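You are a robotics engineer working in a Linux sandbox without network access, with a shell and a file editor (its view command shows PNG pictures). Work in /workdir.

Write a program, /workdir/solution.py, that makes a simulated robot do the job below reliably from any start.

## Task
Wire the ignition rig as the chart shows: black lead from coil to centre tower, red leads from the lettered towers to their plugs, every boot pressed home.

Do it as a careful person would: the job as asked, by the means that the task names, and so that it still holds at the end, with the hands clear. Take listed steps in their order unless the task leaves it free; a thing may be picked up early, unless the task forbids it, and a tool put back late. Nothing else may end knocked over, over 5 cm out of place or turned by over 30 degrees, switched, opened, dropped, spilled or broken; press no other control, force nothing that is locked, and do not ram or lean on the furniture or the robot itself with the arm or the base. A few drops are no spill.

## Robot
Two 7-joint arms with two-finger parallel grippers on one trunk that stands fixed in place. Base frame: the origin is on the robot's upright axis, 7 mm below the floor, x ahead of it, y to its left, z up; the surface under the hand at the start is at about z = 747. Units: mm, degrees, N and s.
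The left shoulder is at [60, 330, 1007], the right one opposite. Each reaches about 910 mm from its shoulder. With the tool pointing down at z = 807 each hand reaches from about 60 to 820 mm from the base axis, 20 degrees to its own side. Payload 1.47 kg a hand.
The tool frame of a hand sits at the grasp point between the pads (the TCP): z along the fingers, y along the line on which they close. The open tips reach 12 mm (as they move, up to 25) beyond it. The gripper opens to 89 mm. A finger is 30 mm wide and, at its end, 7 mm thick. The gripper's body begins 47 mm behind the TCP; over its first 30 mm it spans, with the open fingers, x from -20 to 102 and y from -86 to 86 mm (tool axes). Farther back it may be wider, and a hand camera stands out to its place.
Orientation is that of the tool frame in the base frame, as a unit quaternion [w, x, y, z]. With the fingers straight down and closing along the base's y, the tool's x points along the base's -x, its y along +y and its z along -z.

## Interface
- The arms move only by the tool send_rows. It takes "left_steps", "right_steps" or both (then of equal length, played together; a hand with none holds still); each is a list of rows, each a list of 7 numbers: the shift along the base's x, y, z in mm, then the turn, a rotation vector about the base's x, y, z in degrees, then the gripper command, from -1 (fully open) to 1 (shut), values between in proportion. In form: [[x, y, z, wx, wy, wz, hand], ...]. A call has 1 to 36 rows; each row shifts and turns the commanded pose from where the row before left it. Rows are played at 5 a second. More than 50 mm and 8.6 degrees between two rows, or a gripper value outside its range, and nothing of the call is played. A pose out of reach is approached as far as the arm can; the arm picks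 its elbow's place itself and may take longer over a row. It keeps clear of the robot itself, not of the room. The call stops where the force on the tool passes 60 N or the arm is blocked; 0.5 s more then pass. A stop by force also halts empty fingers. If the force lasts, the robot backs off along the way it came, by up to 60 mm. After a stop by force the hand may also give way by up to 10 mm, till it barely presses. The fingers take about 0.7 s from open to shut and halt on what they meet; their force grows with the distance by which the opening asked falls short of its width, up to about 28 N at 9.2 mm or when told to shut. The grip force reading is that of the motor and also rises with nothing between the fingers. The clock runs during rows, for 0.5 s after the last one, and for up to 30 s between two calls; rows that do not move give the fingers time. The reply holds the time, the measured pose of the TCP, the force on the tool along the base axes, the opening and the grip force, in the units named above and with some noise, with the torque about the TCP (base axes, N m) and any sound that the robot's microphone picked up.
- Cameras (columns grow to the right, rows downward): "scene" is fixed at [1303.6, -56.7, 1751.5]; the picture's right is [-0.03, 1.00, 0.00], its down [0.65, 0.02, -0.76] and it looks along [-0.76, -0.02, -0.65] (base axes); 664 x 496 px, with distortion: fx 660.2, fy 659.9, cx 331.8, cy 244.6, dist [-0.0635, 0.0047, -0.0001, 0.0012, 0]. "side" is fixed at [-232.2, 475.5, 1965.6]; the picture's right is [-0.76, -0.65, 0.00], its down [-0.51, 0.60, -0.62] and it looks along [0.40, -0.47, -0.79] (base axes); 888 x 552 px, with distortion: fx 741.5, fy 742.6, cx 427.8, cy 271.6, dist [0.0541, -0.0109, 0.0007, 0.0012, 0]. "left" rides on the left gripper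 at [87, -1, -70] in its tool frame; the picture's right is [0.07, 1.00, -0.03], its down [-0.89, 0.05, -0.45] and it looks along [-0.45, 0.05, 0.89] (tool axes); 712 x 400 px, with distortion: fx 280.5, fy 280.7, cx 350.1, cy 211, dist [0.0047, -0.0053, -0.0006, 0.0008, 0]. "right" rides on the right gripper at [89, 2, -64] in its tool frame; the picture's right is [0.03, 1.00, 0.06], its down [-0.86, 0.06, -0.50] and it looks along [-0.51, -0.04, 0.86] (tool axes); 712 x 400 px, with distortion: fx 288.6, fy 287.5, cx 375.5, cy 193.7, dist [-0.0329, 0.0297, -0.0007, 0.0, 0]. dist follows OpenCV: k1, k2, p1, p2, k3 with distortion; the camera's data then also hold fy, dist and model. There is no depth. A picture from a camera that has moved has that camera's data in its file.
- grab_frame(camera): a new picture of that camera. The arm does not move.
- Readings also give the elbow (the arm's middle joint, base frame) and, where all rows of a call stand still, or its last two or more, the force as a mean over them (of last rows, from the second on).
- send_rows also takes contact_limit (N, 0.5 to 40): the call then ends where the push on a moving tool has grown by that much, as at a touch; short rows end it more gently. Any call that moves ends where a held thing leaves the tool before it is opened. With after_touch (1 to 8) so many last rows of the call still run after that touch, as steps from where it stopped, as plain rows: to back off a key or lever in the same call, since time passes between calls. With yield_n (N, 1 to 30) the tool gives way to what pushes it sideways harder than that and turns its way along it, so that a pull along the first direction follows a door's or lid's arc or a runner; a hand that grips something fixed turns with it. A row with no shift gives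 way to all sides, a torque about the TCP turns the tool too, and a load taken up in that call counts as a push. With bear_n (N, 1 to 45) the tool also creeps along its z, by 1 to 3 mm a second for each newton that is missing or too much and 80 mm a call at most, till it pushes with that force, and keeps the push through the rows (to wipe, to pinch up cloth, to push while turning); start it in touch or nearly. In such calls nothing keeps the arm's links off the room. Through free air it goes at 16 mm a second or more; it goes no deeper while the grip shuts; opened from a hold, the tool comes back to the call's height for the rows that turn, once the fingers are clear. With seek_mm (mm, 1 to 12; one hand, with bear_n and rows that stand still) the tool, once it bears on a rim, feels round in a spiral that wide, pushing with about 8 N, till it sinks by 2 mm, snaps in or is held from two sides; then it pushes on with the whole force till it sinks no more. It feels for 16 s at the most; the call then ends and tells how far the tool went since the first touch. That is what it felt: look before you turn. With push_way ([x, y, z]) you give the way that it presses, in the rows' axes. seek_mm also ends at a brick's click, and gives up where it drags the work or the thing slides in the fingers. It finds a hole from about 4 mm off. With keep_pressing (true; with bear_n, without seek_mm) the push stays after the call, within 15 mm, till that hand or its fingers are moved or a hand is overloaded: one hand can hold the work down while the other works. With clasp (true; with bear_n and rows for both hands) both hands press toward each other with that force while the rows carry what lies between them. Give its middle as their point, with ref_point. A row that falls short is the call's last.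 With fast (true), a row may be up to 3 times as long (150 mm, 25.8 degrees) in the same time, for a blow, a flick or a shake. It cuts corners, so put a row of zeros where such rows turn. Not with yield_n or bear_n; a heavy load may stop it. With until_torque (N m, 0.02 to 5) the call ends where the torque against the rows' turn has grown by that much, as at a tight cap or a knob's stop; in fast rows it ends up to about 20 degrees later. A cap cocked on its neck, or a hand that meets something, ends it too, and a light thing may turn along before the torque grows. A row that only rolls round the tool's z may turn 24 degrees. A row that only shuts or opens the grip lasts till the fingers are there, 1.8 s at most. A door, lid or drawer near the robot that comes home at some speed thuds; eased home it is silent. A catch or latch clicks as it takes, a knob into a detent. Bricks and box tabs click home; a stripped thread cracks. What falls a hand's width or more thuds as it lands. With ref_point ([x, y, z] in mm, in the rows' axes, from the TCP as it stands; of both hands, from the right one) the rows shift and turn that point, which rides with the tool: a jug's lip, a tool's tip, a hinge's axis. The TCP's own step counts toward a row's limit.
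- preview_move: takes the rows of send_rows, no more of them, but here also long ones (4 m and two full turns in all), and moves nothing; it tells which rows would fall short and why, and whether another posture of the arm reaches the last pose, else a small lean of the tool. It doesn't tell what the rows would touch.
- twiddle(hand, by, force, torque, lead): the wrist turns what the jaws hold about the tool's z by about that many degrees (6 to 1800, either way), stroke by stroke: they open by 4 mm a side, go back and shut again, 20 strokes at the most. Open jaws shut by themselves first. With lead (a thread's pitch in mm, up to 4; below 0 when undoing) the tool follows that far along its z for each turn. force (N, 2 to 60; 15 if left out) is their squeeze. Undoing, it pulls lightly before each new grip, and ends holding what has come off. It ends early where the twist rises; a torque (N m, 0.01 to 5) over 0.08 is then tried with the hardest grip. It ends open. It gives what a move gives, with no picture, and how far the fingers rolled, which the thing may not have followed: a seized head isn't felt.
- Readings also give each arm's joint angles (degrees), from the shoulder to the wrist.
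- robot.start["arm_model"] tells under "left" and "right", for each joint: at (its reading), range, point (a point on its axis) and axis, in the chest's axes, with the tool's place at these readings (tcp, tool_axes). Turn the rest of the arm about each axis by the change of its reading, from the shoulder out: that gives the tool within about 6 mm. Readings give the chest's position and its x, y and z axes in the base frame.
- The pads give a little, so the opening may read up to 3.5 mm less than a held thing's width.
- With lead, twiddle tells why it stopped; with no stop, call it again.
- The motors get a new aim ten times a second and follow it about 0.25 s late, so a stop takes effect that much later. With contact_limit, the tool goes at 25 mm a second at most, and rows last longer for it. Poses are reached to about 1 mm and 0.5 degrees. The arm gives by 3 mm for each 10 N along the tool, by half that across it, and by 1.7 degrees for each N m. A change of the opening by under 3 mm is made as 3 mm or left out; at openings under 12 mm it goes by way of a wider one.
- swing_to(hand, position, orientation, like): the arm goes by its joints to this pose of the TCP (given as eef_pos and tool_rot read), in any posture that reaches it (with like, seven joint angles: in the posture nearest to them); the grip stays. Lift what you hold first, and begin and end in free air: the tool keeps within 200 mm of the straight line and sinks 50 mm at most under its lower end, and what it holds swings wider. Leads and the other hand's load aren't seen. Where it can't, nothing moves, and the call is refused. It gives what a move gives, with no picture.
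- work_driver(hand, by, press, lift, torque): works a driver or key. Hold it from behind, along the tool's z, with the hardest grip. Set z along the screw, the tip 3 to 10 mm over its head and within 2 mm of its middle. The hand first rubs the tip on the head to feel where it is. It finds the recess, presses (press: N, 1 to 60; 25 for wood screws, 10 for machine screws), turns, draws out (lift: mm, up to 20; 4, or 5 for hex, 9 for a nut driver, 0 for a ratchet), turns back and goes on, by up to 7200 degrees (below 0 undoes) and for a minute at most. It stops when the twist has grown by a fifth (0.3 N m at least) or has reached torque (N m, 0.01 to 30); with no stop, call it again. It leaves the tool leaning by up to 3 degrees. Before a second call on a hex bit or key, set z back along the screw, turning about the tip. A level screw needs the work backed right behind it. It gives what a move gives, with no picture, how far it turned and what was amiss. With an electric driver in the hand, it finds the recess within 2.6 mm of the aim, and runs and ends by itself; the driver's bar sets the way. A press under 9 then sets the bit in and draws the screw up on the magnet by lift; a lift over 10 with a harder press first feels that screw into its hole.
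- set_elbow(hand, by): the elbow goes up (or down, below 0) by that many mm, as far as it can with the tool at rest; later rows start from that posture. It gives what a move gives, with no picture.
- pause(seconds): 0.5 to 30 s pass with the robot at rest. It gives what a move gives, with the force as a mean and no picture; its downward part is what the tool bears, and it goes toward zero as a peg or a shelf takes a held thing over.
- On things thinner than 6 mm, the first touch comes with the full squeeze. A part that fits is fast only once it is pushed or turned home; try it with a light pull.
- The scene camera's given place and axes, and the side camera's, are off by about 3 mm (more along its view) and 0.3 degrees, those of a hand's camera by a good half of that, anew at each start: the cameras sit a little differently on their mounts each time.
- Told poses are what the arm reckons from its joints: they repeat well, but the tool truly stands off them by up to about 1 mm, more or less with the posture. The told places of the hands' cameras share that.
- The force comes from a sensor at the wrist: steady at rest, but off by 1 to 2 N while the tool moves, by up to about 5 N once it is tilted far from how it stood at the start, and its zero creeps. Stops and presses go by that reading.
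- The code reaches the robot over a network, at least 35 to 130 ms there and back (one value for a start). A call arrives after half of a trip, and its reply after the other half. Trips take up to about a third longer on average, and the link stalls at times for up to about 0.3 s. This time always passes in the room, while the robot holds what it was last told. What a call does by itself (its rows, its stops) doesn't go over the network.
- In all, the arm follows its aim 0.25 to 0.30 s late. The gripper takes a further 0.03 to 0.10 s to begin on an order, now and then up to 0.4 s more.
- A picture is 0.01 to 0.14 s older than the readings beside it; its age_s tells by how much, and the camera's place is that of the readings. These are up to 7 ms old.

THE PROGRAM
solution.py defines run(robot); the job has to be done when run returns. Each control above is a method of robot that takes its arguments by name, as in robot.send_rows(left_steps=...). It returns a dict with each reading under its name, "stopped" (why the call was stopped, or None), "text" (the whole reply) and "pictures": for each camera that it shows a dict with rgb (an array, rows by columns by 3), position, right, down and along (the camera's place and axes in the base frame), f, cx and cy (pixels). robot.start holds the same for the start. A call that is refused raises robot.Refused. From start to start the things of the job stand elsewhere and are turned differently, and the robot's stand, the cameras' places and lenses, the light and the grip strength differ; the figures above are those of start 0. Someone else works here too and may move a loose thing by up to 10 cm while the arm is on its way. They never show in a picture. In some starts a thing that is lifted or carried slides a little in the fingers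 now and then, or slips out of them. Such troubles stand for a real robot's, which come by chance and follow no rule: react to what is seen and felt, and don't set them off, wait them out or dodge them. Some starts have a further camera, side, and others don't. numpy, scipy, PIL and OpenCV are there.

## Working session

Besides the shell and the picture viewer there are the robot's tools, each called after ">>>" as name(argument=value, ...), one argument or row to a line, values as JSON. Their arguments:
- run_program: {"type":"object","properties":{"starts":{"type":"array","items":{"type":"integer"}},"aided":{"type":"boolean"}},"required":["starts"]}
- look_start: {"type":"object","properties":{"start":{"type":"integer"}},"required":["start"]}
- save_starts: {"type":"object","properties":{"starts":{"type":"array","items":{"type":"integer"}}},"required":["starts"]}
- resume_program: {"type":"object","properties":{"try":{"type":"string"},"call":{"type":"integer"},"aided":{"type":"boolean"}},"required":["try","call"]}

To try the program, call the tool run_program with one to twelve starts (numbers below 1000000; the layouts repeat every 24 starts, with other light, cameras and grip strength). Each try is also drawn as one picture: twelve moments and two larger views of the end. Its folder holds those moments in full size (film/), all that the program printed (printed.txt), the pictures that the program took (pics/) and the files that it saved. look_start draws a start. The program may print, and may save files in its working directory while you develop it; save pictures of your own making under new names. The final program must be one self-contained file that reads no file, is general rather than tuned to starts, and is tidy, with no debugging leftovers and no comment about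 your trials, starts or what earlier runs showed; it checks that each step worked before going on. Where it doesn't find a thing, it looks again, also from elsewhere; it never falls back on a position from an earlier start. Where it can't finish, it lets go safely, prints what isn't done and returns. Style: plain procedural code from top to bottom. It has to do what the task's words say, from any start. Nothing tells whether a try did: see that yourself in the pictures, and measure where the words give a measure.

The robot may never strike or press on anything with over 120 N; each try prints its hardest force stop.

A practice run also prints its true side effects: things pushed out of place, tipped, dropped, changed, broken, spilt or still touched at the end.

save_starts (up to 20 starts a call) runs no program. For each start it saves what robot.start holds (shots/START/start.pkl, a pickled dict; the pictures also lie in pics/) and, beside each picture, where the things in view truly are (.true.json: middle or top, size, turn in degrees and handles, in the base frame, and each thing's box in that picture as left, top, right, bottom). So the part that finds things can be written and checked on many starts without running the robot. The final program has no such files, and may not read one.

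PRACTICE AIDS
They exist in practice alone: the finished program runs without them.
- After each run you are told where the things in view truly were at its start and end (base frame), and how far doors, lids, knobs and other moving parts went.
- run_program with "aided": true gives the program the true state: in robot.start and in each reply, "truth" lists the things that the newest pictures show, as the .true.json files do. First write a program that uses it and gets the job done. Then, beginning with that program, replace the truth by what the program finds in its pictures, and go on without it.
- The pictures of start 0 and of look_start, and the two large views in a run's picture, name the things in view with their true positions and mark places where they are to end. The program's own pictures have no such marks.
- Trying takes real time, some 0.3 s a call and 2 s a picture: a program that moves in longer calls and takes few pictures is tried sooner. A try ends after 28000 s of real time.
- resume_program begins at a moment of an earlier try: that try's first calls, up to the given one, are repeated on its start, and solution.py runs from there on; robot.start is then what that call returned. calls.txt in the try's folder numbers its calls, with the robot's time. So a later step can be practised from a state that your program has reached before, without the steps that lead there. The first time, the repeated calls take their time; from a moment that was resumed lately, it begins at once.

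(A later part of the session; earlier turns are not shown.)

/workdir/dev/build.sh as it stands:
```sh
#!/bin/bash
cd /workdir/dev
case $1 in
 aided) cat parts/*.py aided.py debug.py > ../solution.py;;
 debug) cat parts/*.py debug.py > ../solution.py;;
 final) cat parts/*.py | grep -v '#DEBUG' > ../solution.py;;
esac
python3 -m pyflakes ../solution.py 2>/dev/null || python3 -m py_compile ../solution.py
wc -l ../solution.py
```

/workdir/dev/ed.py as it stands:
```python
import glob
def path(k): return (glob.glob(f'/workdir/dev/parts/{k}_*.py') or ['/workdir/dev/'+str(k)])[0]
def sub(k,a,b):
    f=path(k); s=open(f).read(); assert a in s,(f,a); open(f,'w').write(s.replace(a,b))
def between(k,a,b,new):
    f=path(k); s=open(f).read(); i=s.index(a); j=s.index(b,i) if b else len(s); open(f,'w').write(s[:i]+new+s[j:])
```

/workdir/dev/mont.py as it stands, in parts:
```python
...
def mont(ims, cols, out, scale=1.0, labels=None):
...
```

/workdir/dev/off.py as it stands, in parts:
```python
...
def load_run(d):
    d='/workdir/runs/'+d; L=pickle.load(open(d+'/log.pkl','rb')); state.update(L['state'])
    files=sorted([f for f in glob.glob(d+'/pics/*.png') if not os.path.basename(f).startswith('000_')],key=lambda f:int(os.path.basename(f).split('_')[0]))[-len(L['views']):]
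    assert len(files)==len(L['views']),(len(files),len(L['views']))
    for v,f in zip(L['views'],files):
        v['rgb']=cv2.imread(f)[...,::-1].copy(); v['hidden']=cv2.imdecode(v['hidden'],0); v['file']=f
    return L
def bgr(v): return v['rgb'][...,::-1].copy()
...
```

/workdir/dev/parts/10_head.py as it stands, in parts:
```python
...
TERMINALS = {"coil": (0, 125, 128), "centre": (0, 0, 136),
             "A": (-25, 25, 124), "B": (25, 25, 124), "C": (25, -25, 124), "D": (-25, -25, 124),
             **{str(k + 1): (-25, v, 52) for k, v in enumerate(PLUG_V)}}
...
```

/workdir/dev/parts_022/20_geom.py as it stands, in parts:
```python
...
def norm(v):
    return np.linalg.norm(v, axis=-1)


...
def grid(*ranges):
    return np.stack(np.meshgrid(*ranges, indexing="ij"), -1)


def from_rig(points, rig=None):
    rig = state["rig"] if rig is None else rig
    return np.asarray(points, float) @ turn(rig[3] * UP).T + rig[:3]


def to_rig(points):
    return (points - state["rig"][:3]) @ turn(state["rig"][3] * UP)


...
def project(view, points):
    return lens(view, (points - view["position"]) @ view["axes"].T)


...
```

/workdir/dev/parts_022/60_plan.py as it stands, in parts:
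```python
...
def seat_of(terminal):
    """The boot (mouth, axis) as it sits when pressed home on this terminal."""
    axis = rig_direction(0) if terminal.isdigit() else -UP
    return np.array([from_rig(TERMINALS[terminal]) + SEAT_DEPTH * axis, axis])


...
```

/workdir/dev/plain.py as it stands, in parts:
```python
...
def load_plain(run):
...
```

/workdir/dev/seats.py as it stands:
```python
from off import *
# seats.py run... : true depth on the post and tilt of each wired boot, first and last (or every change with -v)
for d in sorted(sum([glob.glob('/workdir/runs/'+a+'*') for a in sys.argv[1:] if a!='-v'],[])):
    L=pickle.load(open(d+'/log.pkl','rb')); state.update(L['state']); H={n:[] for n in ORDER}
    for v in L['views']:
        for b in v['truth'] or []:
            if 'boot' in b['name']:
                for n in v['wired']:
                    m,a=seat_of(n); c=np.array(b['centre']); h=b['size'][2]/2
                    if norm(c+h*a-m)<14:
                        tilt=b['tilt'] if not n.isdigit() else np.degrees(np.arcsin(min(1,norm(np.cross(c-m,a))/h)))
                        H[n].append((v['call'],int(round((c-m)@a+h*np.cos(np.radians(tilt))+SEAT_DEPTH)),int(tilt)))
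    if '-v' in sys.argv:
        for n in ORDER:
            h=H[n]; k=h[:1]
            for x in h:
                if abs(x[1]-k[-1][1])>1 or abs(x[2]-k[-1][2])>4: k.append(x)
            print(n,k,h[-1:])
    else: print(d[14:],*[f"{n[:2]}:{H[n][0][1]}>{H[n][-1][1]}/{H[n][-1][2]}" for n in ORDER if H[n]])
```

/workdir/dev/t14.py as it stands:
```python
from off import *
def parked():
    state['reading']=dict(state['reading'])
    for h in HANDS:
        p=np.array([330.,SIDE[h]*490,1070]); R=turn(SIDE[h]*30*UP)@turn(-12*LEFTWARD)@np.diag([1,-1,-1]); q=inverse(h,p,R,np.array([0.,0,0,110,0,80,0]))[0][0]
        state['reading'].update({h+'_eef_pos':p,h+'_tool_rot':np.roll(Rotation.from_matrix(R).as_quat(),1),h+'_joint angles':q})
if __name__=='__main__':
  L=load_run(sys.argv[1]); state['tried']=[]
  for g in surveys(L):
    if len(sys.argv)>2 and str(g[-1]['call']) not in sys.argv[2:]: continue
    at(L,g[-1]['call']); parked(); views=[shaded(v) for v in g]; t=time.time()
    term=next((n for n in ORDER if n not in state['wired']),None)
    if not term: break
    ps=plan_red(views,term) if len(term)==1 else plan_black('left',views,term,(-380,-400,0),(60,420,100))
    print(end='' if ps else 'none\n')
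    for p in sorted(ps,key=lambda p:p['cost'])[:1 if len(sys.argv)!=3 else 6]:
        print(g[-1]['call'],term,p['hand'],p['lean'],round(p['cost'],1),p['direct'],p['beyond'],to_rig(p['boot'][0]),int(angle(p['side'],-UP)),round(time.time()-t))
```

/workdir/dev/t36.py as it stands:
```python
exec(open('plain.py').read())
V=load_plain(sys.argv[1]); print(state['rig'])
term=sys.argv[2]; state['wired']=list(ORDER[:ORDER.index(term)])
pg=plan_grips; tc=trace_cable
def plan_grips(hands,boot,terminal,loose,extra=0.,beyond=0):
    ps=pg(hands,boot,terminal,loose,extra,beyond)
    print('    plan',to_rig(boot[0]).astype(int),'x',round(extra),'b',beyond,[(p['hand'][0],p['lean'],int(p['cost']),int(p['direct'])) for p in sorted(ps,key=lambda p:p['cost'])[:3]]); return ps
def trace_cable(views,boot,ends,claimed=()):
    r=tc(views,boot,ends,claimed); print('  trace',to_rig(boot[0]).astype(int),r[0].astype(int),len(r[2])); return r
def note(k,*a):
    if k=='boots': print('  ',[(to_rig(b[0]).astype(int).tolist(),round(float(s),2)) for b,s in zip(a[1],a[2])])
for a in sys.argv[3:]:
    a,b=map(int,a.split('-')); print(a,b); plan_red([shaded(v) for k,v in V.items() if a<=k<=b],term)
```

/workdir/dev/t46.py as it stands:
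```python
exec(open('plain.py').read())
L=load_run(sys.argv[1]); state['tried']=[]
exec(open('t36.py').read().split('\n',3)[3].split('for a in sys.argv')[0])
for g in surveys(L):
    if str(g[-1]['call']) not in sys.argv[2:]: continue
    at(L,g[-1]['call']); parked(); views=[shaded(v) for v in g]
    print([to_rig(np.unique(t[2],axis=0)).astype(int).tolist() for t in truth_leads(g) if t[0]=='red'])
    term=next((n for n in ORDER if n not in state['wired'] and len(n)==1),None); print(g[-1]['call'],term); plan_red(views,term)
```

View /workdir/v/a.png

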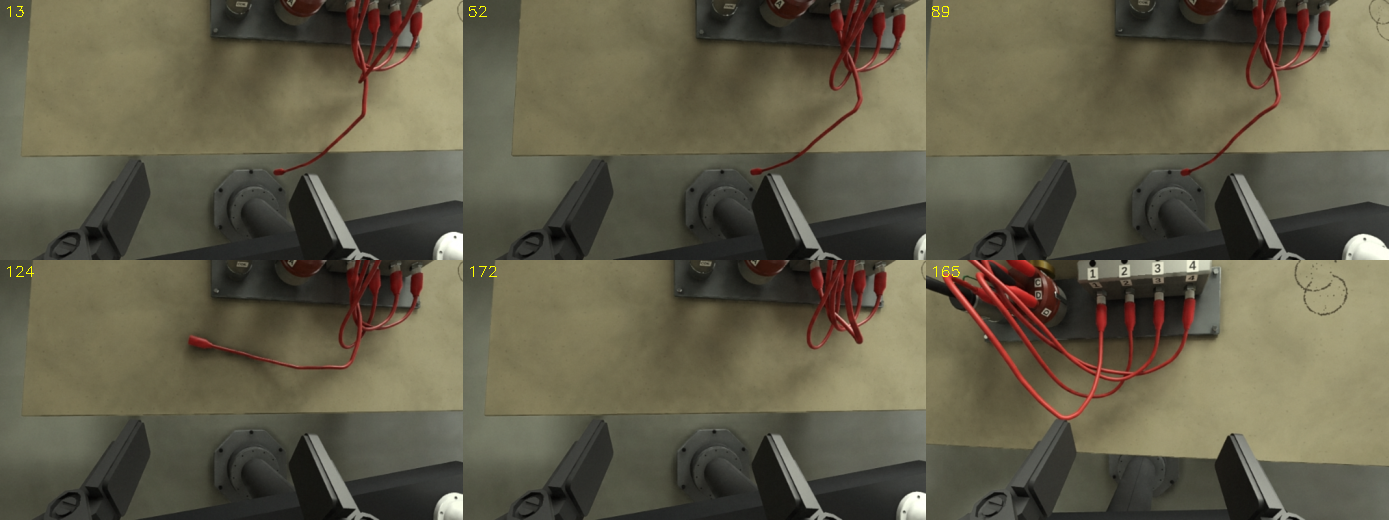

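```bash
cd /workdir/dev; export OMP_NUM_THREADS=1 OPENBLAS_NUM_THREADS=1; python3 seats.py 027 028 029 022; python3 t46.py 029_start7204 15 54 | grep plan; python3 - <<'E'
exec(open('plain.py').read())
L=load_run('029_start7204')
for v in L['views']:
    r=[]
    for b in v['truth'] or []:
        if 'boot' in b['name']:
            for n in '12':
                if norm(np.array(b['centre'])+23*seat_of(n)[1]-seat_of(n)[0])<14: r.append((n,(to_rig(np.array(b['centre']))-TERMINALS[n]).round(1).tolist()))
    if r and (not 'survey' in v['where'] or v['index']%6==0): print(v['call'],sorted(r))
print([t for t in L['views'][-5]['truth'] if 'boot' in t['name']][3])
E
```

```text
022_start2400 co:15>15/1 ce:15>15/3 1:13>13/2 2:13>14/0 3:13>13/2 4:14>13/4 C:15>15/1 B:15>15/1 D:15>15/1 A:15>15/0
022_start2401 co:15>15/1 ce:15>15/3 1:13>13/4 2:13>14/4 3:14>14/4 4:15>15/4 C:15>15/3 B:15>15/3 D:15>15/1 A:15>15/1
022_start2404 co:12>12/3 ce:12>11/6 1:13>13/3 2:13>13/2 3:14>14/2 4:14>13/3 C:12>12/7 B:12>12/6 D:12>12/3 A:13>13/0
022_start2406 co:14>14/2 ce:14>15/2 1:14>14/1 2:15>15/0 3:14>14/2 4:14>14/4 C:14>14/7 B:14>14/1 D:14>14/0 A:14>14/0
022_start2413 co:14>14/0 ce:13>13/1 1:13>13/1 2:14>14/2 3:14>14/1 4:14>14/1 C:13>13/7 B:14>14/2 D:14>14/1 A:14>14/0
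022_start2420 co:14>14/1 ce:14>14/1 1:12>12/4 2:13>13/4 3:12>12/4 4:13>14/1 C:14>14/5 B:14>14/1 D:14>14/0 A:14>14/0
022_start2421 co:16>16/1 ce:17>17/1 1:14>14/3 2:15>15/3 3:14>14/2 4:15>15/2 C:15>15/3 B:16>16/1 D:16>16/1 A:16>16/0
027_start7211 co:14>14/0 ce:14>14/2 1:14>13/4 2:14>14/4 3:14>14/1 4:14>14/5 C:14>14/4 B:14>14/5 D:14>14/4 A:14>14/1
028_start7211 co:14>14/0 ce:14>14/1 1:14>13/4 2:14>14/3 3:14>14/1 4:14>14/5 C:14>14/3 B:14>14/4 D:14>14/4 A:14>14/1
029_start7204 co:13>13/1 ce:12>12/7 1:12>11/7 2:14>14/2 3:14>14/2 4:13>13/3 C:13>13/6 B:13>13/6 D:14>14/2 A:14>14/0
    plan [-315  -80   16] x 6 b 229 [('r', 70, 22, 0), ('r', 85, 22, 0), ('r', 55, 23, 0)]
    plan [-289  -93   43] x 6 b 269 [('r', 70, 23, 0), ('r', 85, 23, 0), ('r', 55, 23, 0)]
    plan [-261 -107   67] x 7 b 309 [('r', 85, 22, 0), ('r', 70, 22, 0), ('l', 85, 23, 0)]
    plan [-311  -67   21] x 6 b 219 [('r', 70, 23, 0), ('r', 85, 23, 0), ('r', 55, 23, 0)]
    plan [-286  -77   50] x 6 b 259 [('r', 70, 23, 0), ('r', 85, 23, 0), ('r', 55, 23, 0)]
    plan [-259  -90   77] x 7 b 299 [('r', 85, 22, 0), ('r', 70, 22, 0), ('l', 85, 22, 0)]
4 [('1', [-13.0, 0.4, 2.1]), ('2', [-11.4, 0.2, -0.9])]
26 [('1', [-13.0, 0.4, 2.1]), ('2', [-11.4, 0.2, -0.9])]
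54 [('1', [-13.0, 0.4, 3.1]), ('2', [-11.4, 0.2, -0.9])]
65 [('1', [-13.0, 0.4, 3.1]), ('2', [-11.4, 0.2, -0.9])]
89 [('1', [-14.0, 0.3, 3.1]), ('2', [-11.4, 0.2, -0.9])]
102 [('1', [-14.0, 0.3, 3.1]), ('2', [-11.4, 0.2, -0.9])]
121 [('1', [-14.1, 1.3, 3.1]), ('2', [-11.3, -0.8, -0.9])]
131 [('1', [-14.1, 1.3, 3.1]), ('2', [-11.3, -0.8, -0.9])]
133 [('1', [-14.1, 1.3, 3.1]), ('2', [-11.3, -0.8, -0.9])]
139 [('1', [-14.1, 1.3, 3.1]), ('2', [-11.3, -0.8, -0.9])]
145 [('1', [-13.8, -0.7, 3.1]), ('2', [-11.3, -0.8, -0.9])]
174 [('1', [-13.8, -0.7, 3.1]), ('2', [-11.3, -0.8, -0.9])]
{'name': 'red lead boot', 'centre': [645.0, -98.0, 803.0], 'size': [19.0, 19.0, 50.0], 'yaw': 46.0, 'tilt': 81, 'foot_top_z': [788.0, 818.0]}
```

```bash
cd /workdir/dev; export OMP_NUM_THREADS=1 OPENBLAS_NUM_THREADS=1; cat > t47.py <<'E'
exec(open('plain.py').read())
V=load_plain(sys.argv[1]); ims=[]
for k in map(int,sys.argv[2:]):
    P=from_rig(grid(np.arange(10,-80,-.33),np.arange(-100,-315,-.33),[58])[:,:,0])
    im=cv2.remap(bgr(V[k]),project(V[k],P).astype(np.float32),None,cv2.INTER_CUBIC); im[64,::4]=(255,255,0); ims.append(im)
mont(ims,2,'/workdir/v/a.png',1,sys.argv[2:])
E
python3 t47.py 025_start7204 236 329 373 436 486 693
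```

```text
(no output)
```

View /workdir/v/a.png

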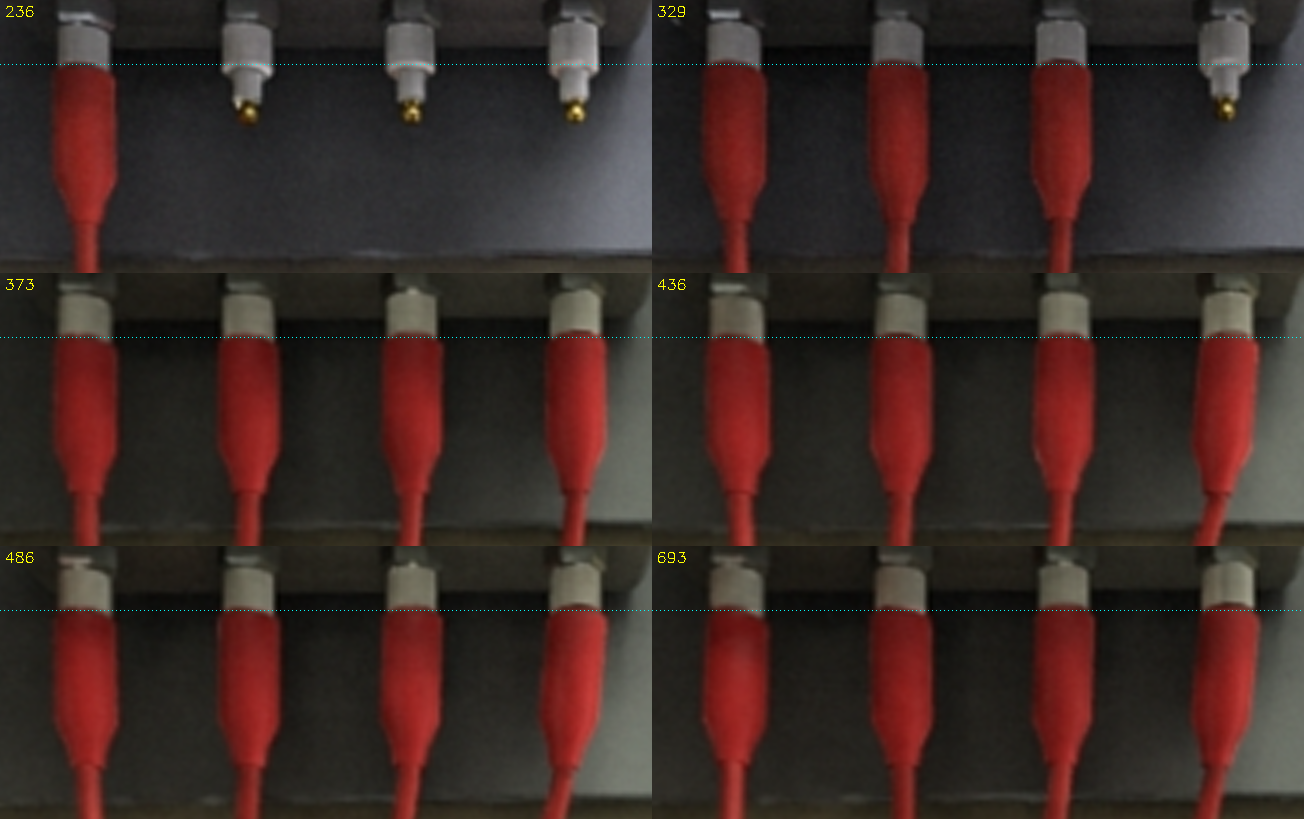

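```bash
cd /workdir/dev; python3 -c "
from ed import *
sub(60,'2 + beyond[index] / 60','3 + (beyond[index] / 120) ** 2')
print([(s,s%24) for s in (9602,9603,9604,9605,9608,9611,9613,9616,9618,9620,9622,9646)])"; ./build.sh debug
```

```text
[(9602, 2), (9603, 3), (9604, 4), (9605, 5), (9608, 8), (9611, 11), (9613, 13), (9616, 16), (9618, 18), (9620, 20), (9622, 22), (9646, 22)]
1488 ../solution.py
```

>>> run_program(
  starts=[9602,9603,9604,9605,9608,9611,9613,9616,9618,9620,9622,9646],
  aided=true,
)

```text
start 9602: the program ran to its end; ended at 947 s after 641 calls; force stops 0; side effects: none; picture: runs/030_start9602/film.png
truly, at the start (base frame, mm): black ignition lead middle [522.0, 41.0, 739.0]; black lead boot middle [515.0, 186.0, 743.0], turned -2.0 degrees; black lead boot middle [502.0, -99.0, 743.0], turned -26.0 degrees; red ignition lead middle [334.0, -37.0, 739.0]; red lead boot middle [348.0, 218.0, 743.0], turned -4.0 degrees; red lead boot middle [299.0, -289.0, 743.0], turned -13.0 degrees; red ignition lead middle [369.0, -49.0, 739.0]; red lead boot middle [379.0, 205.0, 743.0], turned 1.0 degrees; red lead boot middle [332.0, -300.0, 743.0], turned -6.0 degrees; red ignition lead middle [398.0, -118.0, 739.0]; red lead boot middle [409.0, 138.0, 743.0], turned -3.0 degrees; red lead boot middle [382.0, -373.0, 743.0], turned -3.0 degrees; red ignition lead middle [426.0, -133.0, 739.0]; red lead boot middle [487.0, 111.0, 743.0], turned -27.0 degrees; red lead boot middle [438.0, -384.0, 743.0], turned 20.0 degrees
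truly, at the end (base frame, mm): black ignition lead middle [630.0, 76.0, 949.0]; black lead boot middle [629.0, 143.0, 869.0], turned -54.0 degrees; black lead boot middle [622.0, 18.0, 877.0], turned -68.0 degrees; red ignition lead middle [516.0, -42.0, 902.0]; red lead boot middle [598.0, 45.0, 865.0], turned 4.0 degrees; red lead boot middle [579.0, -104.0, 786.0], turned 77.0 degrees; red ignition lead middle [529.0, -107.0, 838.0]; red lead boot middle [644.0, -8.0, 865.0], turned 80.0 degrees; red lead boot middle [569.0, -267.0, 784.0], turned 85.0 degrees; red ignition lead middle [538.0, -80.0, 851.0]; red lead boot middle [647.0, 42.0, 865.0], turned -9.0 degrees; red lead boot middle [572.0, -213.0, 784.0], turned 90.0 degrees; red ignition lead middle [505.0, -77.0, 875.0]; red lead boot middle [595.0, -4.0, 865.0], turned 11.0 degrees; red lead boot middle [576.0, -159.0, 784.0], turned 90.0 degrees

start 9603: the program ran to its end; ended at 902 s after 601 calls; force stops 0; side effects: none; picture: runs/030_start9603/film.png
truly, at the start (base frame, mm): black ignition lead middle [466.0, 42.0, 747.0]; black lead boot middle [515.0, 185.0, 751.0], turned -21.0 degrees; black lead boot middle [412.0, -99.0, 751.0], turned -21.0 degrees; red ignition lead middle [242.0, -156.0, 746.0]; red lead boot middle [283.0, 95.0, 751.0], turned -18.0 degrees; red lead boot middle [219.0, -411.0, 751.0], turned -7.0 degrees; red ignition lead middle [308.0, -33.0, 746.0]; red lead boot middle [336.0, 221.0, 751.0], turned -4.0 degrees; red lead boot middle [292.0, -287.0, 751.0], turned 4.0 degrees; red ignition lead middle [382.0, -26.0, 746.0]; red lead boot middle [421.0, 225.0, 751.0], turned -3.0 degrees; red lead boot middle [316.0, -273.0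, 751.0], turned -14.0 degrees; red ignition lead middle [449.0, -127.0, 749.0]; red lead boot middle [418.0, 124.0, 758.0], turned 14.0 degrees; red lead boot middle [417.0, -377.0, 751.0], turned -16.0 degrees; wiring chart middle [760.0, -318.0, 878.0], turned -83.0 degrees
truly, at the end (base frame, mm): black ignition lead middle [565.0, 10.0, 958.0]; black lead boot middle [561.0, 74.0, 877.0], turned -54.0 degrees; black lead boot middle [550.0, -50.0, 885.0], turned -99.0 degrees; red ignition lead middle [455.0, -195.0, 888.0]; red lead boot middle [571.0, -78.0, 874.0], turned 78.0 degrees; red lead boot middle [489.0, -335.0, 793.0], turned 79.0 degrees; red ignition lead middle [472.0, -145.0, 877.0]; red lead boot middle [577.0, -27.0, 873.0], turned -6.0 degrees; red lead boot middle [494.0, -281.0, 792.0], turned 84.0 degrees; red ignition lead middle [422.0, -144.0, 869.0]; red lead boot middle [523.0, -72.0, 873.0], turned -9.0 degrees; red lead boot middle [499.0, -226.0, 792.0], turned 87.0 degrees; red ignition lead middle [439.0, -105.0, 900.0]; red lead boot middle [528.0, -23.0, 873.0], turned -25.0 degrees; red lead boot middle [504.0, -171.0, 792.0], turned 86.0 degrees

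start 9604: the program ran to its end; ended at 926 s after 613 calls; force stops 0; side effects: none; picture: runs/030_start9604/film.png
truly, at the start (base frame, mm): black ignition lead middle [605.0, 153.0, 755.0]; black lead boot middle [597.0, 298.0, 759.0], turned -11.0 degrees; black lead boot middle [605.0, 7.0, 759.0], turned -15.0 degrees; red ignition lead middle [359.0, -110.0, 753.0]; red lead boot middle [420.0, 139.0, 759.0], turned -18.0 degrees; red lead boot middle [331.0, -365.0, 759.0], turned 3.0 degrees; red ignition lead middle [460.0, 49.0, 754.0]; red lead boot middle [418.0, 298.0, 759.0], turned 11.0 degrees; red lead boot middle [417.0, -196.0, 759.0], turned -28.0 degrees; red ignition lead middle [476.0, -94.0, 756.0]; red lead boot middle [543.0, 154.0, 760.0], turned -32.0 degrees; red lead boot middle [428.0, -347.0, 759.0], turned -10.0 degrees; red ignition lead middle [514.0, 29.0, 754.0]; red lead boot middle [482.0, 284.0, 759.0], turned 5.0 degrees; red lead boot middle [538.0, -228.0, 759.0], turned 5.0 degrees
truly, at the end (base frame, mm): black ignition lead middle [714.0, 82.0, 970.0]; black lead boot middle [712.0, 147.0, 888.0], turned -47.0 degrees; black lead boot middle [701.0, 21.0, 897.0], turned -37.0 degrees; red ignition lead middle [581.0, -35.0, 915.0]; red lead boot middle [677.0, 50.0, 883.0], turned -16.0 degrees; red lead boot middle [646.0, -99.0, 802.0], turned 71.0 degrees; red ignition lead middle [594.0, -97.0, 858.0]; red lead boot middle [719.0, -6.0, 884.0], turned 82.0 degrees; red lead boot middle [628.0, -259.0, 799.0], turned 81.0 degrees; red ignition lead middle [608.0, -72.0, 872.0]; red lead boot middle [725.0, 44.0, 884.0], turned -14.0 degrees; red lead boot middle [635.0, -207.0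, 799.0], turned 85.0 degrees; red ignition lead middle [574.0, -69.0, 892.0]; red lead boot middle [671.0, 1.0, 883.0], turned 2.0 degrees; red lead boot middle [641.0, -152.0, 799.0], turned 86.0 degrees

start 9605: the program ran to its end; ended at 928 s after 613 calls; force stops 0; side effects: none; picture: runs/030_start9605/film.png
truly, at the start (base frame, mm): black ignition lead middle [510.0, 122.0, 741.0]; black lead boot middle [501.0, 273.0, 745.0], turned 13.0 degrees; black lead boot middle [525.0, -29.0, 745.0], turned 14.0 degrees; red ignition lead middle [333.0, -7.0, 740.0]; red lead boot middle [357.0, 248.0, 745.0], turned -9.0 degrees; red lead boot middle [329.0, -264.0, 745.0], turned 4.0 degrees; red ignition lead middle [410.0, -207.0, 740.0]; red lead boot middle [381.0, 40.0, 745.0], turned 25.0 degrees; red lead boot middle [361.0, -456.0, 745.0], turned -14.0 degrees; red ignition lead middle [454.0, -42.0, 740.0]; red lead boot middle [386.0, 201.0, 745.0], turned 7.0 degrees; red lead boot middle [450.0, -288.0, 745.0], turned -21.0 degrees; red ignition lead middle [492.0, -97.0, 740.0]; red lead boot middle [448.0, 156.0, 745.0], turned 9.0 degrees; red lead boot middle [524.0, -352.0, 745.0], turned 8.0 degrees
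truly, at the end (base frame, mm): black ignition lead middle [620.0, 69.0, 956.0]; black lead boot middle [608.0, 134.0, 874.0], turned -40.0 degrees; black lead boot middle [618.0, 9.0, 882.0], turned -140.0 degrees; red ignition lead middle [555.0, -97.0, 873.0]; red lead boot middle [640.0, 36.0, 869.0], turned -4.0 degrees; red lead boot middle [601.0, -228.0, 786.0], turned 93.0 degrees; red ignition lead middle [548.0, -123.0, 833.0]; red lead boot middle [645.0, -14.0, 869.0], turned 124.0 degrees; red lead boot middle [606.0, -281.0, 785.0], turned 94.0 degrees; red ignition lead middle [517.0, -107.0, 892.0]; red lead boot middle [595.0, -18.0, 869.0], turned 0.0 degrees; red lead boot middle [597.0, -173.0, 786.0], turned 95.0 degrees; red ignition lead middle [519.0, -68.0, 901.0]; red lead boot middle [591.0, 32.0, 869.0], turned -14.0 degrees; red lead boot middle [592.0, -119.0, 787.0], turned 93.0 degrees

start 9608: the program ran to its end; ended at 859 s after 552 calls; force stops 0; side effects: none; picture: runs/030_start9608/film.png
truly, at the start (base frame, mm): black ignition lead middle [570.0, 57.0, 747.0]; black lead boot middle [547.0, 205.0, 751.0], turned -1.0 degrees; black lead boot middle [597.0, -92.0, 751.0], turned 9.0 degrees; red ignition lead middle [416.0, -162.0, 747.0]; red lead boot middle [380.0, 92.0, 751.0], turned 8.0 degrees; red lead boot middle [447.0, -416.0, 751.0], turned 8.0 degrees; red ignition lead middle [544.0, 73.0, 747.0]; red lead boot middle [503.0, 326.0, 751.0], turned 9.0 degrees; red lead boot middle [581.0, -181.0, 751.0], turned 9.0 degrees; red ignition lead middle [457.0, -4.0, 747.0]; red lead boot middle [411.0, 248.0, 751.0], turned 11.0 degrees; red lead boot middle [471.0, -259.0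, 751.0], turned -3.0 degrees; red ignition lead middle [502.0, -2.0, 747.0]; red lead boot middle [490.0, 253.0, 751.0], turned -3.0 degrees; red lead boot middle [554.0, -252.0, 751.0], turned 19.0 degrees
truly, at the end (base frame, mm): black ignition lead middle [668.0, 99.0, 960.0]; black lead boot middle [654.0, 163.0, 879.0], turned -50.0 degrees; black lead boot middle [665.0, 37.0, 887.0], turned -63.0 degrees; red ignition lead middle [593.0, -119.0, 891.0]; red lead boot middle [689.0, 14.0, 875.0], turned 99.0 degrees; red lead boot middle [650.0, -253.0, 794.0], turned 81.0 degrees; red ignition lead middle [558.0, -30.0, 896.0]; red lead boot middle [637.0, 61.0, 874.0], turned -11.0 degrees; red lead boot middle [638.0, -90.0, 792.0], turned 95.0 degrees; red ignition lead middle [601.0, -68.0, 879.0]; red lead boot middle [686.0, 65.0, 875.0], turned 2.0 degrees; red lead boot middle [646.0, -199.0, 792.0], turned 93.0 degrees; red ignition lead middle [561.0, -77.0, 888.0]; red lead boot middle [641.0, 11.0, 874.0], turned 38.0 degrees; red lead boot middle [642.0, -145.0, 792.0], turned 97.0 degrees

start 9611: the program ran to its end; ended at 1019 s after 659 calls; force stops 0; side effects: none; picture: runs/030_start9611/film.png
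truly, at the start (base frame, mm): black ignition lead middle [506.0, 138.0, 757.0]; black lead boot middle [529.0, 287.0, 758.0], turned -7.0 degrees; black lead boot middle [458.0, -3.0, 760.0], turned -29.0 degrees; red ignition lead middle [288.0, -59.0, 754.0]; red lead boot middle [283.0, 195.0, 758.0], turned -10.0 degrees; red lead boot middle [353.0, -305.0, 758.0], turned 23.0 degrees; red ignition lead middle [393.0, 95.0, 754.0]; red lead boot middle [421.0, 351.0, 758.0], turned -7.0 degrees; red lead boot middle [359.0, -160.0, 758.0], turned -7.0 degrees; red ignition lead middle [411.0, -191.0, 755.0]; red lead boot middle [377.0, 64.0, 760.0], turned -3.0 degrees; red lead boot middle [445.0, -446.0, 758.0], turned 9.0 degrees; red ignition lead middle [491.0, 2.0, 754.0]; red lead boot middle [465.0, 258.0, 758.0], turned 5.0 degrees; red lead boot middle [512.0, -254.0, 758.0], turned 5.0 degrees
truly, at the end (base frame, mm): black ignition lead middle [608.0, 111.0, 969.0]; black lead boot middle [594.0, 176.0, 887.0], turned -48.0 degrees; black lead boot middle [599.0, 50.0, 895.0], turned -101.0 degrees; red ignition lead middle [508.0, -20.0, 919.0]; red lead boot middle [573.0, 75.0, 883.0], turned 14.0 degrees; red lead boot middle [566.0, -76.0, 800.0], turned 88.0 degrees; red ignition lead middle [526.0, -52.0, 866.0]; red lead boot middle [621.0, 77.0, 883.0], turned 12.0 degrees; red lead boot middle [570.0, -185.0, 800.0], turned 91.0 degrees; red ignition lead middle [524.0, -80.0, 847.0]; red lead boot middle [624.0, 27.0, 883.0], turned 43.0 degrees; red lead boot middle [572.0, -238.0, 799.0], turned 88.0 degrees; red ignition lead middle [487.0, -61.0, 886.0]; red lead boot middle [574.0, 26.0, 883.0], turned -5.0 degrees; red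 lead boot middle [568.0, -130.0, 798.0], turned 103.0 degrees

start 9613: the program ran to its end; ended at 881 s after 585 calls; force stops 0; side effects: none; picture: runs/030_start9613/film.png
truly, at the start (base frame, mm): black ignition lead middle [493.0, 128.0, 751.0]; black lead boot middle [501.0, 279.0, 755.0], turned -7.0 degrees; black lead boot middle [473.0, -21.0, 755.0], turned -13.0 degrees; red ignition lead middle [319.0, -101.0, 750.0]; red lead boot middle [327.0, 155.0, 755.0], turned 4.0 degrees; red lead boot middle [301.0, -356.0, 755.0], turned -2.0 degrees; red ignition lead middle [365.0, 57.0, 754.0]; red lead boot middle [409.0, 292.0, 756.0], turned -150.0 degrees; red lead boot middle [211.0, -137.0, 745.0], turned -56.0 degrees; red ignition lead middle [369.0, -53.0, 750.0]; red lead boot middle [401.0, 203.0, 755.0], turned -8.0 degrees; red lead boot middle [335.0, -308.0, 755.0], turned -8.0 degrees; red ignition lead middle [472.0, -39.0, 753.0]; red lead boot middle [543.0, 206.0, 763.0], turned 158.0 degrees; red lead boot middle [465.0, -292.0, 755.0], turned 8.0 degrees
truly, at the end (base frame, mm): black ignition lead middle [599.0, 80.0, 966.0]; black lead boot middle [599.0, 144.0, 884.0], turned -45.0 degrees; black lead boot middle [584.0, 20.0, 892.0], turned -85.0 degrees; red ignition lead middle [485.0, -122.0, 892.0]; red lead boot middle [604.0, -8.0, 880.0], turned 76.0 degrees; red lead boot middle [511.0, -262.0, 796.0], turned 79.0 degrees; red ignition lead middle [482.0, -29.0, 845.0]; red lead boot middle [562.0, 48.0, 879.0], turned 60.0 degrees; red lead boot middle [531.0, -99.0, 798.0], turned 85.0 degrees; red ignition lead middle [500.0, -70.0, 886.0]; red lead boot middle [611.0,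 42.0, 879.0], turned -9.0 degrees; red lead boot middle [518.0, -208.0, 796.0], turned 82.0 degrees; red ignition lead middle [462.0, -58.0, 860.0]; red lead boot middle [556.0, -1.0, 879.0], turned 62.0 degrees; red lead boot middle [524.0, -154.0, 796.0], turned -96.0 degrees

start 9616: the program ran to its end; ended at 901 s after 603 calls; force stops 0; side effects: none; picture: runs/030_start9616/film.png
truly, at the start (base frame, mm): black ignition lead middle [583.0, -41.0, 745.0]; black lead boot middle [513.0, 92.0, 745.0], turned 26.0 degrees; black lead boot middle [631.0, -184.0, 746.0], turned 3.0 degrees; red ignition lead middle [539.0, -146.0, 742.0]; red lead boot middle [416.0, 79.0, 745.0], turned 17.0 degrees; red lead boot middle [657.0, -374.0, 745.0], turned -152.0 degrees; red ignition lead middle [476.0, -3.0, 745.0]; red lead boot middle [389.0, 237.0, 745.0], turned 24.0 degrees; red lead boot middle [524.0, -254.0, 745.0], turned 2.0 degrees; red ignition lead middle [519.0, -133.0, 740.0]; red lead boot middle [463.0, 118.0, 745.0], turned 12.0 degrees; red lead boot middle [570.0, -385.0, 745.0], turned 12.0 degrees; red ignition lead middle [574.0, 0.0, 740.0]; red lead boot middle [479.0, 239.0, 745.0], turned 21.0 degrees; red lead boot middle [664.0, -241.0, 745.0], turned 20.0 degrees
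truly, at the end (base frame, mm): black ignition lead middle [693.0, 123.0, 955.0]; black lead boot middle [669.0, 183.0, 873.0], turned -33.0 degrees; black lead boot middle [698.0, 61.0, 881.0], turned -78.0 degrees; red ignition lead middle [642.0, -66.0, 910.0]; red lead boot middle [679.0, 31.0, 868.0], turned -140.0 degrees; red lead boot middle [702.0, -123.0, 785.0], turned -76.0 degrees; red ignition lead middle [652.0, -105.0, 882.0]; red lead boot middle [726.0, 41.0, 869.0], turned 103.0 degrees; red lead boot middle [727.0, -229.0, 786.0], turned 97.0 degrees; red ignition lead middle [648.0, -54.0, 865.0]; red lead boot middle [715.0, 91.0, 869.0], turned 4.0 degrees; red lead boot middle [715.0, -176.0, 785.0], turned 105.0 degrees; red ignition lead middle [603.0, -23.0, 887.0]; red lead boot middle [668.0, 79.0, 868.0], turned -8.0 degrees; red lead boot middle [690.0, -69.0, 785.0], turned 108.0 degrees

start 9618: the program ran to its end; ended at 1229 s after 786 calls; force stops 0; side effects: none; picture: runs/030_start9618/film.png
truly, at the start (base frame, mm): black ignition lead middle [605.0, 37.0, 746.0]; black lead boot middle [584.0, 185.0, 748.0], turned -41.0 degrees; black lead boot middle [611.0, -111.0, 747.0], turned 0.0 degrees; red ignition lead middle [440.0, -42.0, 742.0]; red lead boot middle [449.0, 207.0, 746.0], turned 7.0 degrees; red lead boot middle [354.0, -275.0, 746.0], turned -32.0 degrees; red ignition lead middle [553.0, 8.0, 747.0]; red lead boot middle [514.0, 259.0, 747.0], turned -169.0 degrees; red lead boot middle [598.0, -243.0, 746.0], turned 9.0 degrees; red ignition lead middle [553.0, -171.0, 744.0]; red lead boot middle [504.0, 79.0, 746.0], turned -168.0 degrees; red lead boot middle [600.0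, -421.0, 746.0], turned 7.0 degrees; red ignition lead middle [567.0, -17.0, 745.0]; red lead boot middle [601.0, 234.0, 746.0], turned -6.0 degrees; red lead boot middle [501.0, -262.0, 746.0], turned 164.0 degrees
truly, at the end (base frame, mm): black ignition lead middle [711.0, 99.0, 951.0]; black lead boot middle [708.0, 164.0, 871.0], turned -78.0 degrees; black lead boot middle [699.0, 39.0, 879.0], turned -85.0 degrees; red ignition lead middle [606.0, -106.0, 883.0]; red lead boot middle [719.0, 12.0, 868.0], turned 83.0 degrees; red lead boot middle [642.0, -246.0, 789.0], turned 79.0 degrees; red ignition lead middle [614.0, -57.0, 845.0]; red lead boot middle [724.0, 63.0, 867.0], turned -145.0 degrees; red lead boot middle [647.0, -191.0, 788.0], turned 81.0 degrees; red ignition lead middle [576.0, -65.0, 866.0]; red lead boot middle [671.0, 17.0, 867.0], turned -68.0 degrees; red lead boot middle [651.0, -137.0, 788.0], turned 86.0 degrees; red ignition lead middle [586.0, -8.0, 897.0]; red lead boot middle [675.0, 67.0, 867.0], turned 81.0 degrees; red lead boot middle [656.0, -82.0, 789.0], turned -93.0 degrees

start 9620: the program ran to its end; ended at 951 s after 620 calls; force stops 0; side effects: none; picture: runs/030_start9620/film.png
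truly, at the start (base frame, mm): black ignition lead middle [601.0, -44.0, 747.0]; black lead boot middle [601.0, 104.0, 751.0], turned 7.0 degrees; black lead boot middle [603.0, -189.0, 751.0], turned 16.0 degrees; red ignition lead middle [517.0, -187.0, 748.0]; red lead boot middle [421.0, 50.0, 752.0], turned 12.0 degrees; red lead boot middle [567.0, -436.0, 751.0], turned 2.0 degrees; red ignition lead middle [453.0, -26.0, 746.0]; red lead boot middle [396.0, 225.0, 751.0], turned 12.0 degrees; red lead boot middle [504.0, -278.0, 751.0], turned 12.0 degrees; red ignition lead middle [486.0, -116.0, 750.0]; red lead boot middle [465.0, 138.0, 751.0], turned 9.0 degrees; red lead boot middle [487.0, -364.0, 751.0], turned 36.0 degrees; red ignition lead middle [543.0, -20.0, 746.0]; red lead boot middle [524.0, 235.0, 751.0], turned -2.0 degrees; red lead boot middle [619.0, -262.0, 751.0], turned 30.0 degrees
truly, at the end (base frame, mm): black ignition lead middle [700.0, 113.0, 960.0]; black lead boot middle [674.0, 172.0, 879.0], turned -33.0 degrees; black lead boot middle [697.0, 48.0, 888.0], turned -127.0 degrees; red ignition lead middle [647.0, -65.0, 885.0]; red lead boot middle [715.0, 78.0, 875.0], turned 3.0 degrees; red lead boot middle [704.0, -188.0, 792.0], turned 96.0 degrees; red ignition lead middle [640.0, -110.0, 875.0]; red lead boot middle [725.0, 29.0, 875.0], turned 101.0 degrees; red lead boot middle [715.0, -242.0, 792.0], turned 99.0 degrees; red ignition lead middle [636.0, -59.0, 921.0]; red lead boot middle [677.0, 20.0, 875.0], turned 49.0 degrees; red lead boot middle [694.0, -135.0, 791.0], turned 103.0 degrees; red ignition lead middle [599.0, -32.0, 895.0]; red lead boot middle [668.0, 68.0, 875.0], turned -11.0 degrees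; red lead boot middle [684.0, -81.0, 792.0], turned 102.0 degrees

start 9622: the program ran to its end; ended at 980 s after 644 calls; force stops 0; side effects: none; picture: runs/030_start9622/film.png
truly, at the start (base frame, mm): black ignition lead middle [494.0, 135.0, 737.0]; black lead boot middle [480.0, 285.0, 741.0], turned 10.0 degrees; black lead boot middle [496.0, -16.0, 741.0], turned 5.0 degrees; red ignition lead middle [285.0, 64.0, 736.0]; red lead boot middle [302.0, 317.0, 741.0], turned -12.0 degrees; red lead boot middle [336.0, -184.0, 741.0], turned 22.0 degrees; red ignition lead middle [391.0, 150.0, 739.0]; red lead boot middle [446.0, 400.0, 741.0], turned -12.0 degrees; red lead boot middle [308.0, -92.0, 748.0], turned -23.0 degrees; red ignition lead middle [384.0, -70.0, 736.0]; red lead boot middle [339.0, 181.0, 741.0], turned 16.0 degrees; red lead boot middle [379.0, -325.0, 741.0], turned -7.0 degrees; red ignition lead middle [440.0, 52.0, 739.0]; red lead boot middle [338.0, 284.0, 742.0], turned 27.0 degrees; red lead boot middle [489.0, -199.0, 741.0], turned 8.0 degrees
truly, at the end (base frame, mm): black ignition lead middle [600.0, 200.0, 952.0]; black lead boot middle [589.0, 262.0, 869.0], turned -40.0 degrees; black lead boot middle [592.0, 137.0, 878.0], turned -95.0 degrees; red ignition lead middle [523.0, 34.0, 880.0]; red lead boot middle [615.0, 163.0, 865.0], turned -1.0 degrees; red lead boot middle [561.0, -98.0, 782.0], turned 88.0 degrees; red ignition lead middle [517.0, 39.0, 826.0]; red lead boot middle [568.0, 112.0, 865.0], turned 54.0 degrees; red lead boot middle [559.0, -44.0, 782.0], turned 96.0 degrees; red ignition lead middle [509.0, -7.0, 870.0]; red lead boot middle [616.0, 112.0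, 865.0], turned 131.0 degrees; red lead boot middle [562.0, -152.0, 782.0], turned -94.0 degrees; red ignition lead middle [482.0, 75.0, 884.0]; red lead boot middle [567.0, 161.0, 865.0], turned -26.0 degrees; red lead boot middle [558.0, 12.0, 782.0], turned 95.0 degrees

start 9646: the program ran to its end; ended at 848 s after 577 calls; force stops 0; side effects: none; picture: runs/030_start9646/film.png
truly, at the start (base frame, mm): black ignition lead middle [496.0, 134.0, 737.0]; black lead boot middle [479.0, 283.0, 741.0], turned 13.0 degrees; black lead boot middle [495.0, -17.0, 741.0], turned 3.0 degrees; red ignition lead middle [281.0, 60.0, 736.0]; red lead boot middle [303.0, 311.0, 741.0], turned -11.0 degrees; red lead boot middle [339.0, -184.0, 741.0], turned 27.0 degrees; red ignition lead middle [395.0, 140.0, 740.0]; red lead boot middle [456.0, 390.0, 741.0], turned 171.0 degrees; red lead boot middle [337.0, -110.0, 741.0], turned -15.0 degrees; red ignition lead middle [385.0, -70.0, 736.0]; red lead boot middle [354.0, 184.0, 741.0], turned 7.0 degrees; red lead boot middle [378.0, -325.0, 741.0], turned -7.0 degrees; red ignition lead middle [440.0, 52.0, 739.0]; red lead boot middle [342.0, 287.0, 742.0], turned 25.0 degrees; red lead boot middle [488.0, -199.0, 741.0], turned 8.0 degrees
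truly, at the end (base frame, mm): black ignition lead middle [600.0, 199.0, 952.0]; black lead boot middle [589.0, 262.0, 869.0], turned -42.0 degrees; black lead boot middle [593.0, 137.0, 878.0], turned -94.0 degrees; red ignition lead middle [502.0, 60.0, 906.0]; red lead boot middle [567.0, 161.0, 865.0], turned -3.0 degrees; red lead boot middle [558.0, 11.0, 783.0], turned 90.0 degrees; red ignition lead middle [519.0, 34.0, 837.0]; red lead boot middle [616.0, 163.0, 865.0], turned -122.0 degrees; red lead boot middle [561.0, -98.0, 782.0], turned 86.0 degrees; red ignition lead middle [501.0, 1.0, 848.0]; red lead boot middle [616.0, 112.0, 866.0], turned 140.0 degrees; red lead boot middle [562.0, -152.0, 782.0], turned -95.0 degrees; red ignition lead middle [484.0, 26.0, 876.0]; red lead boot middle [567.0, 112.0, 865.0], turned 27.0 degrees; red lead boot middle [559.0, -44.0, 782.0], turned 94.0 degrees
```

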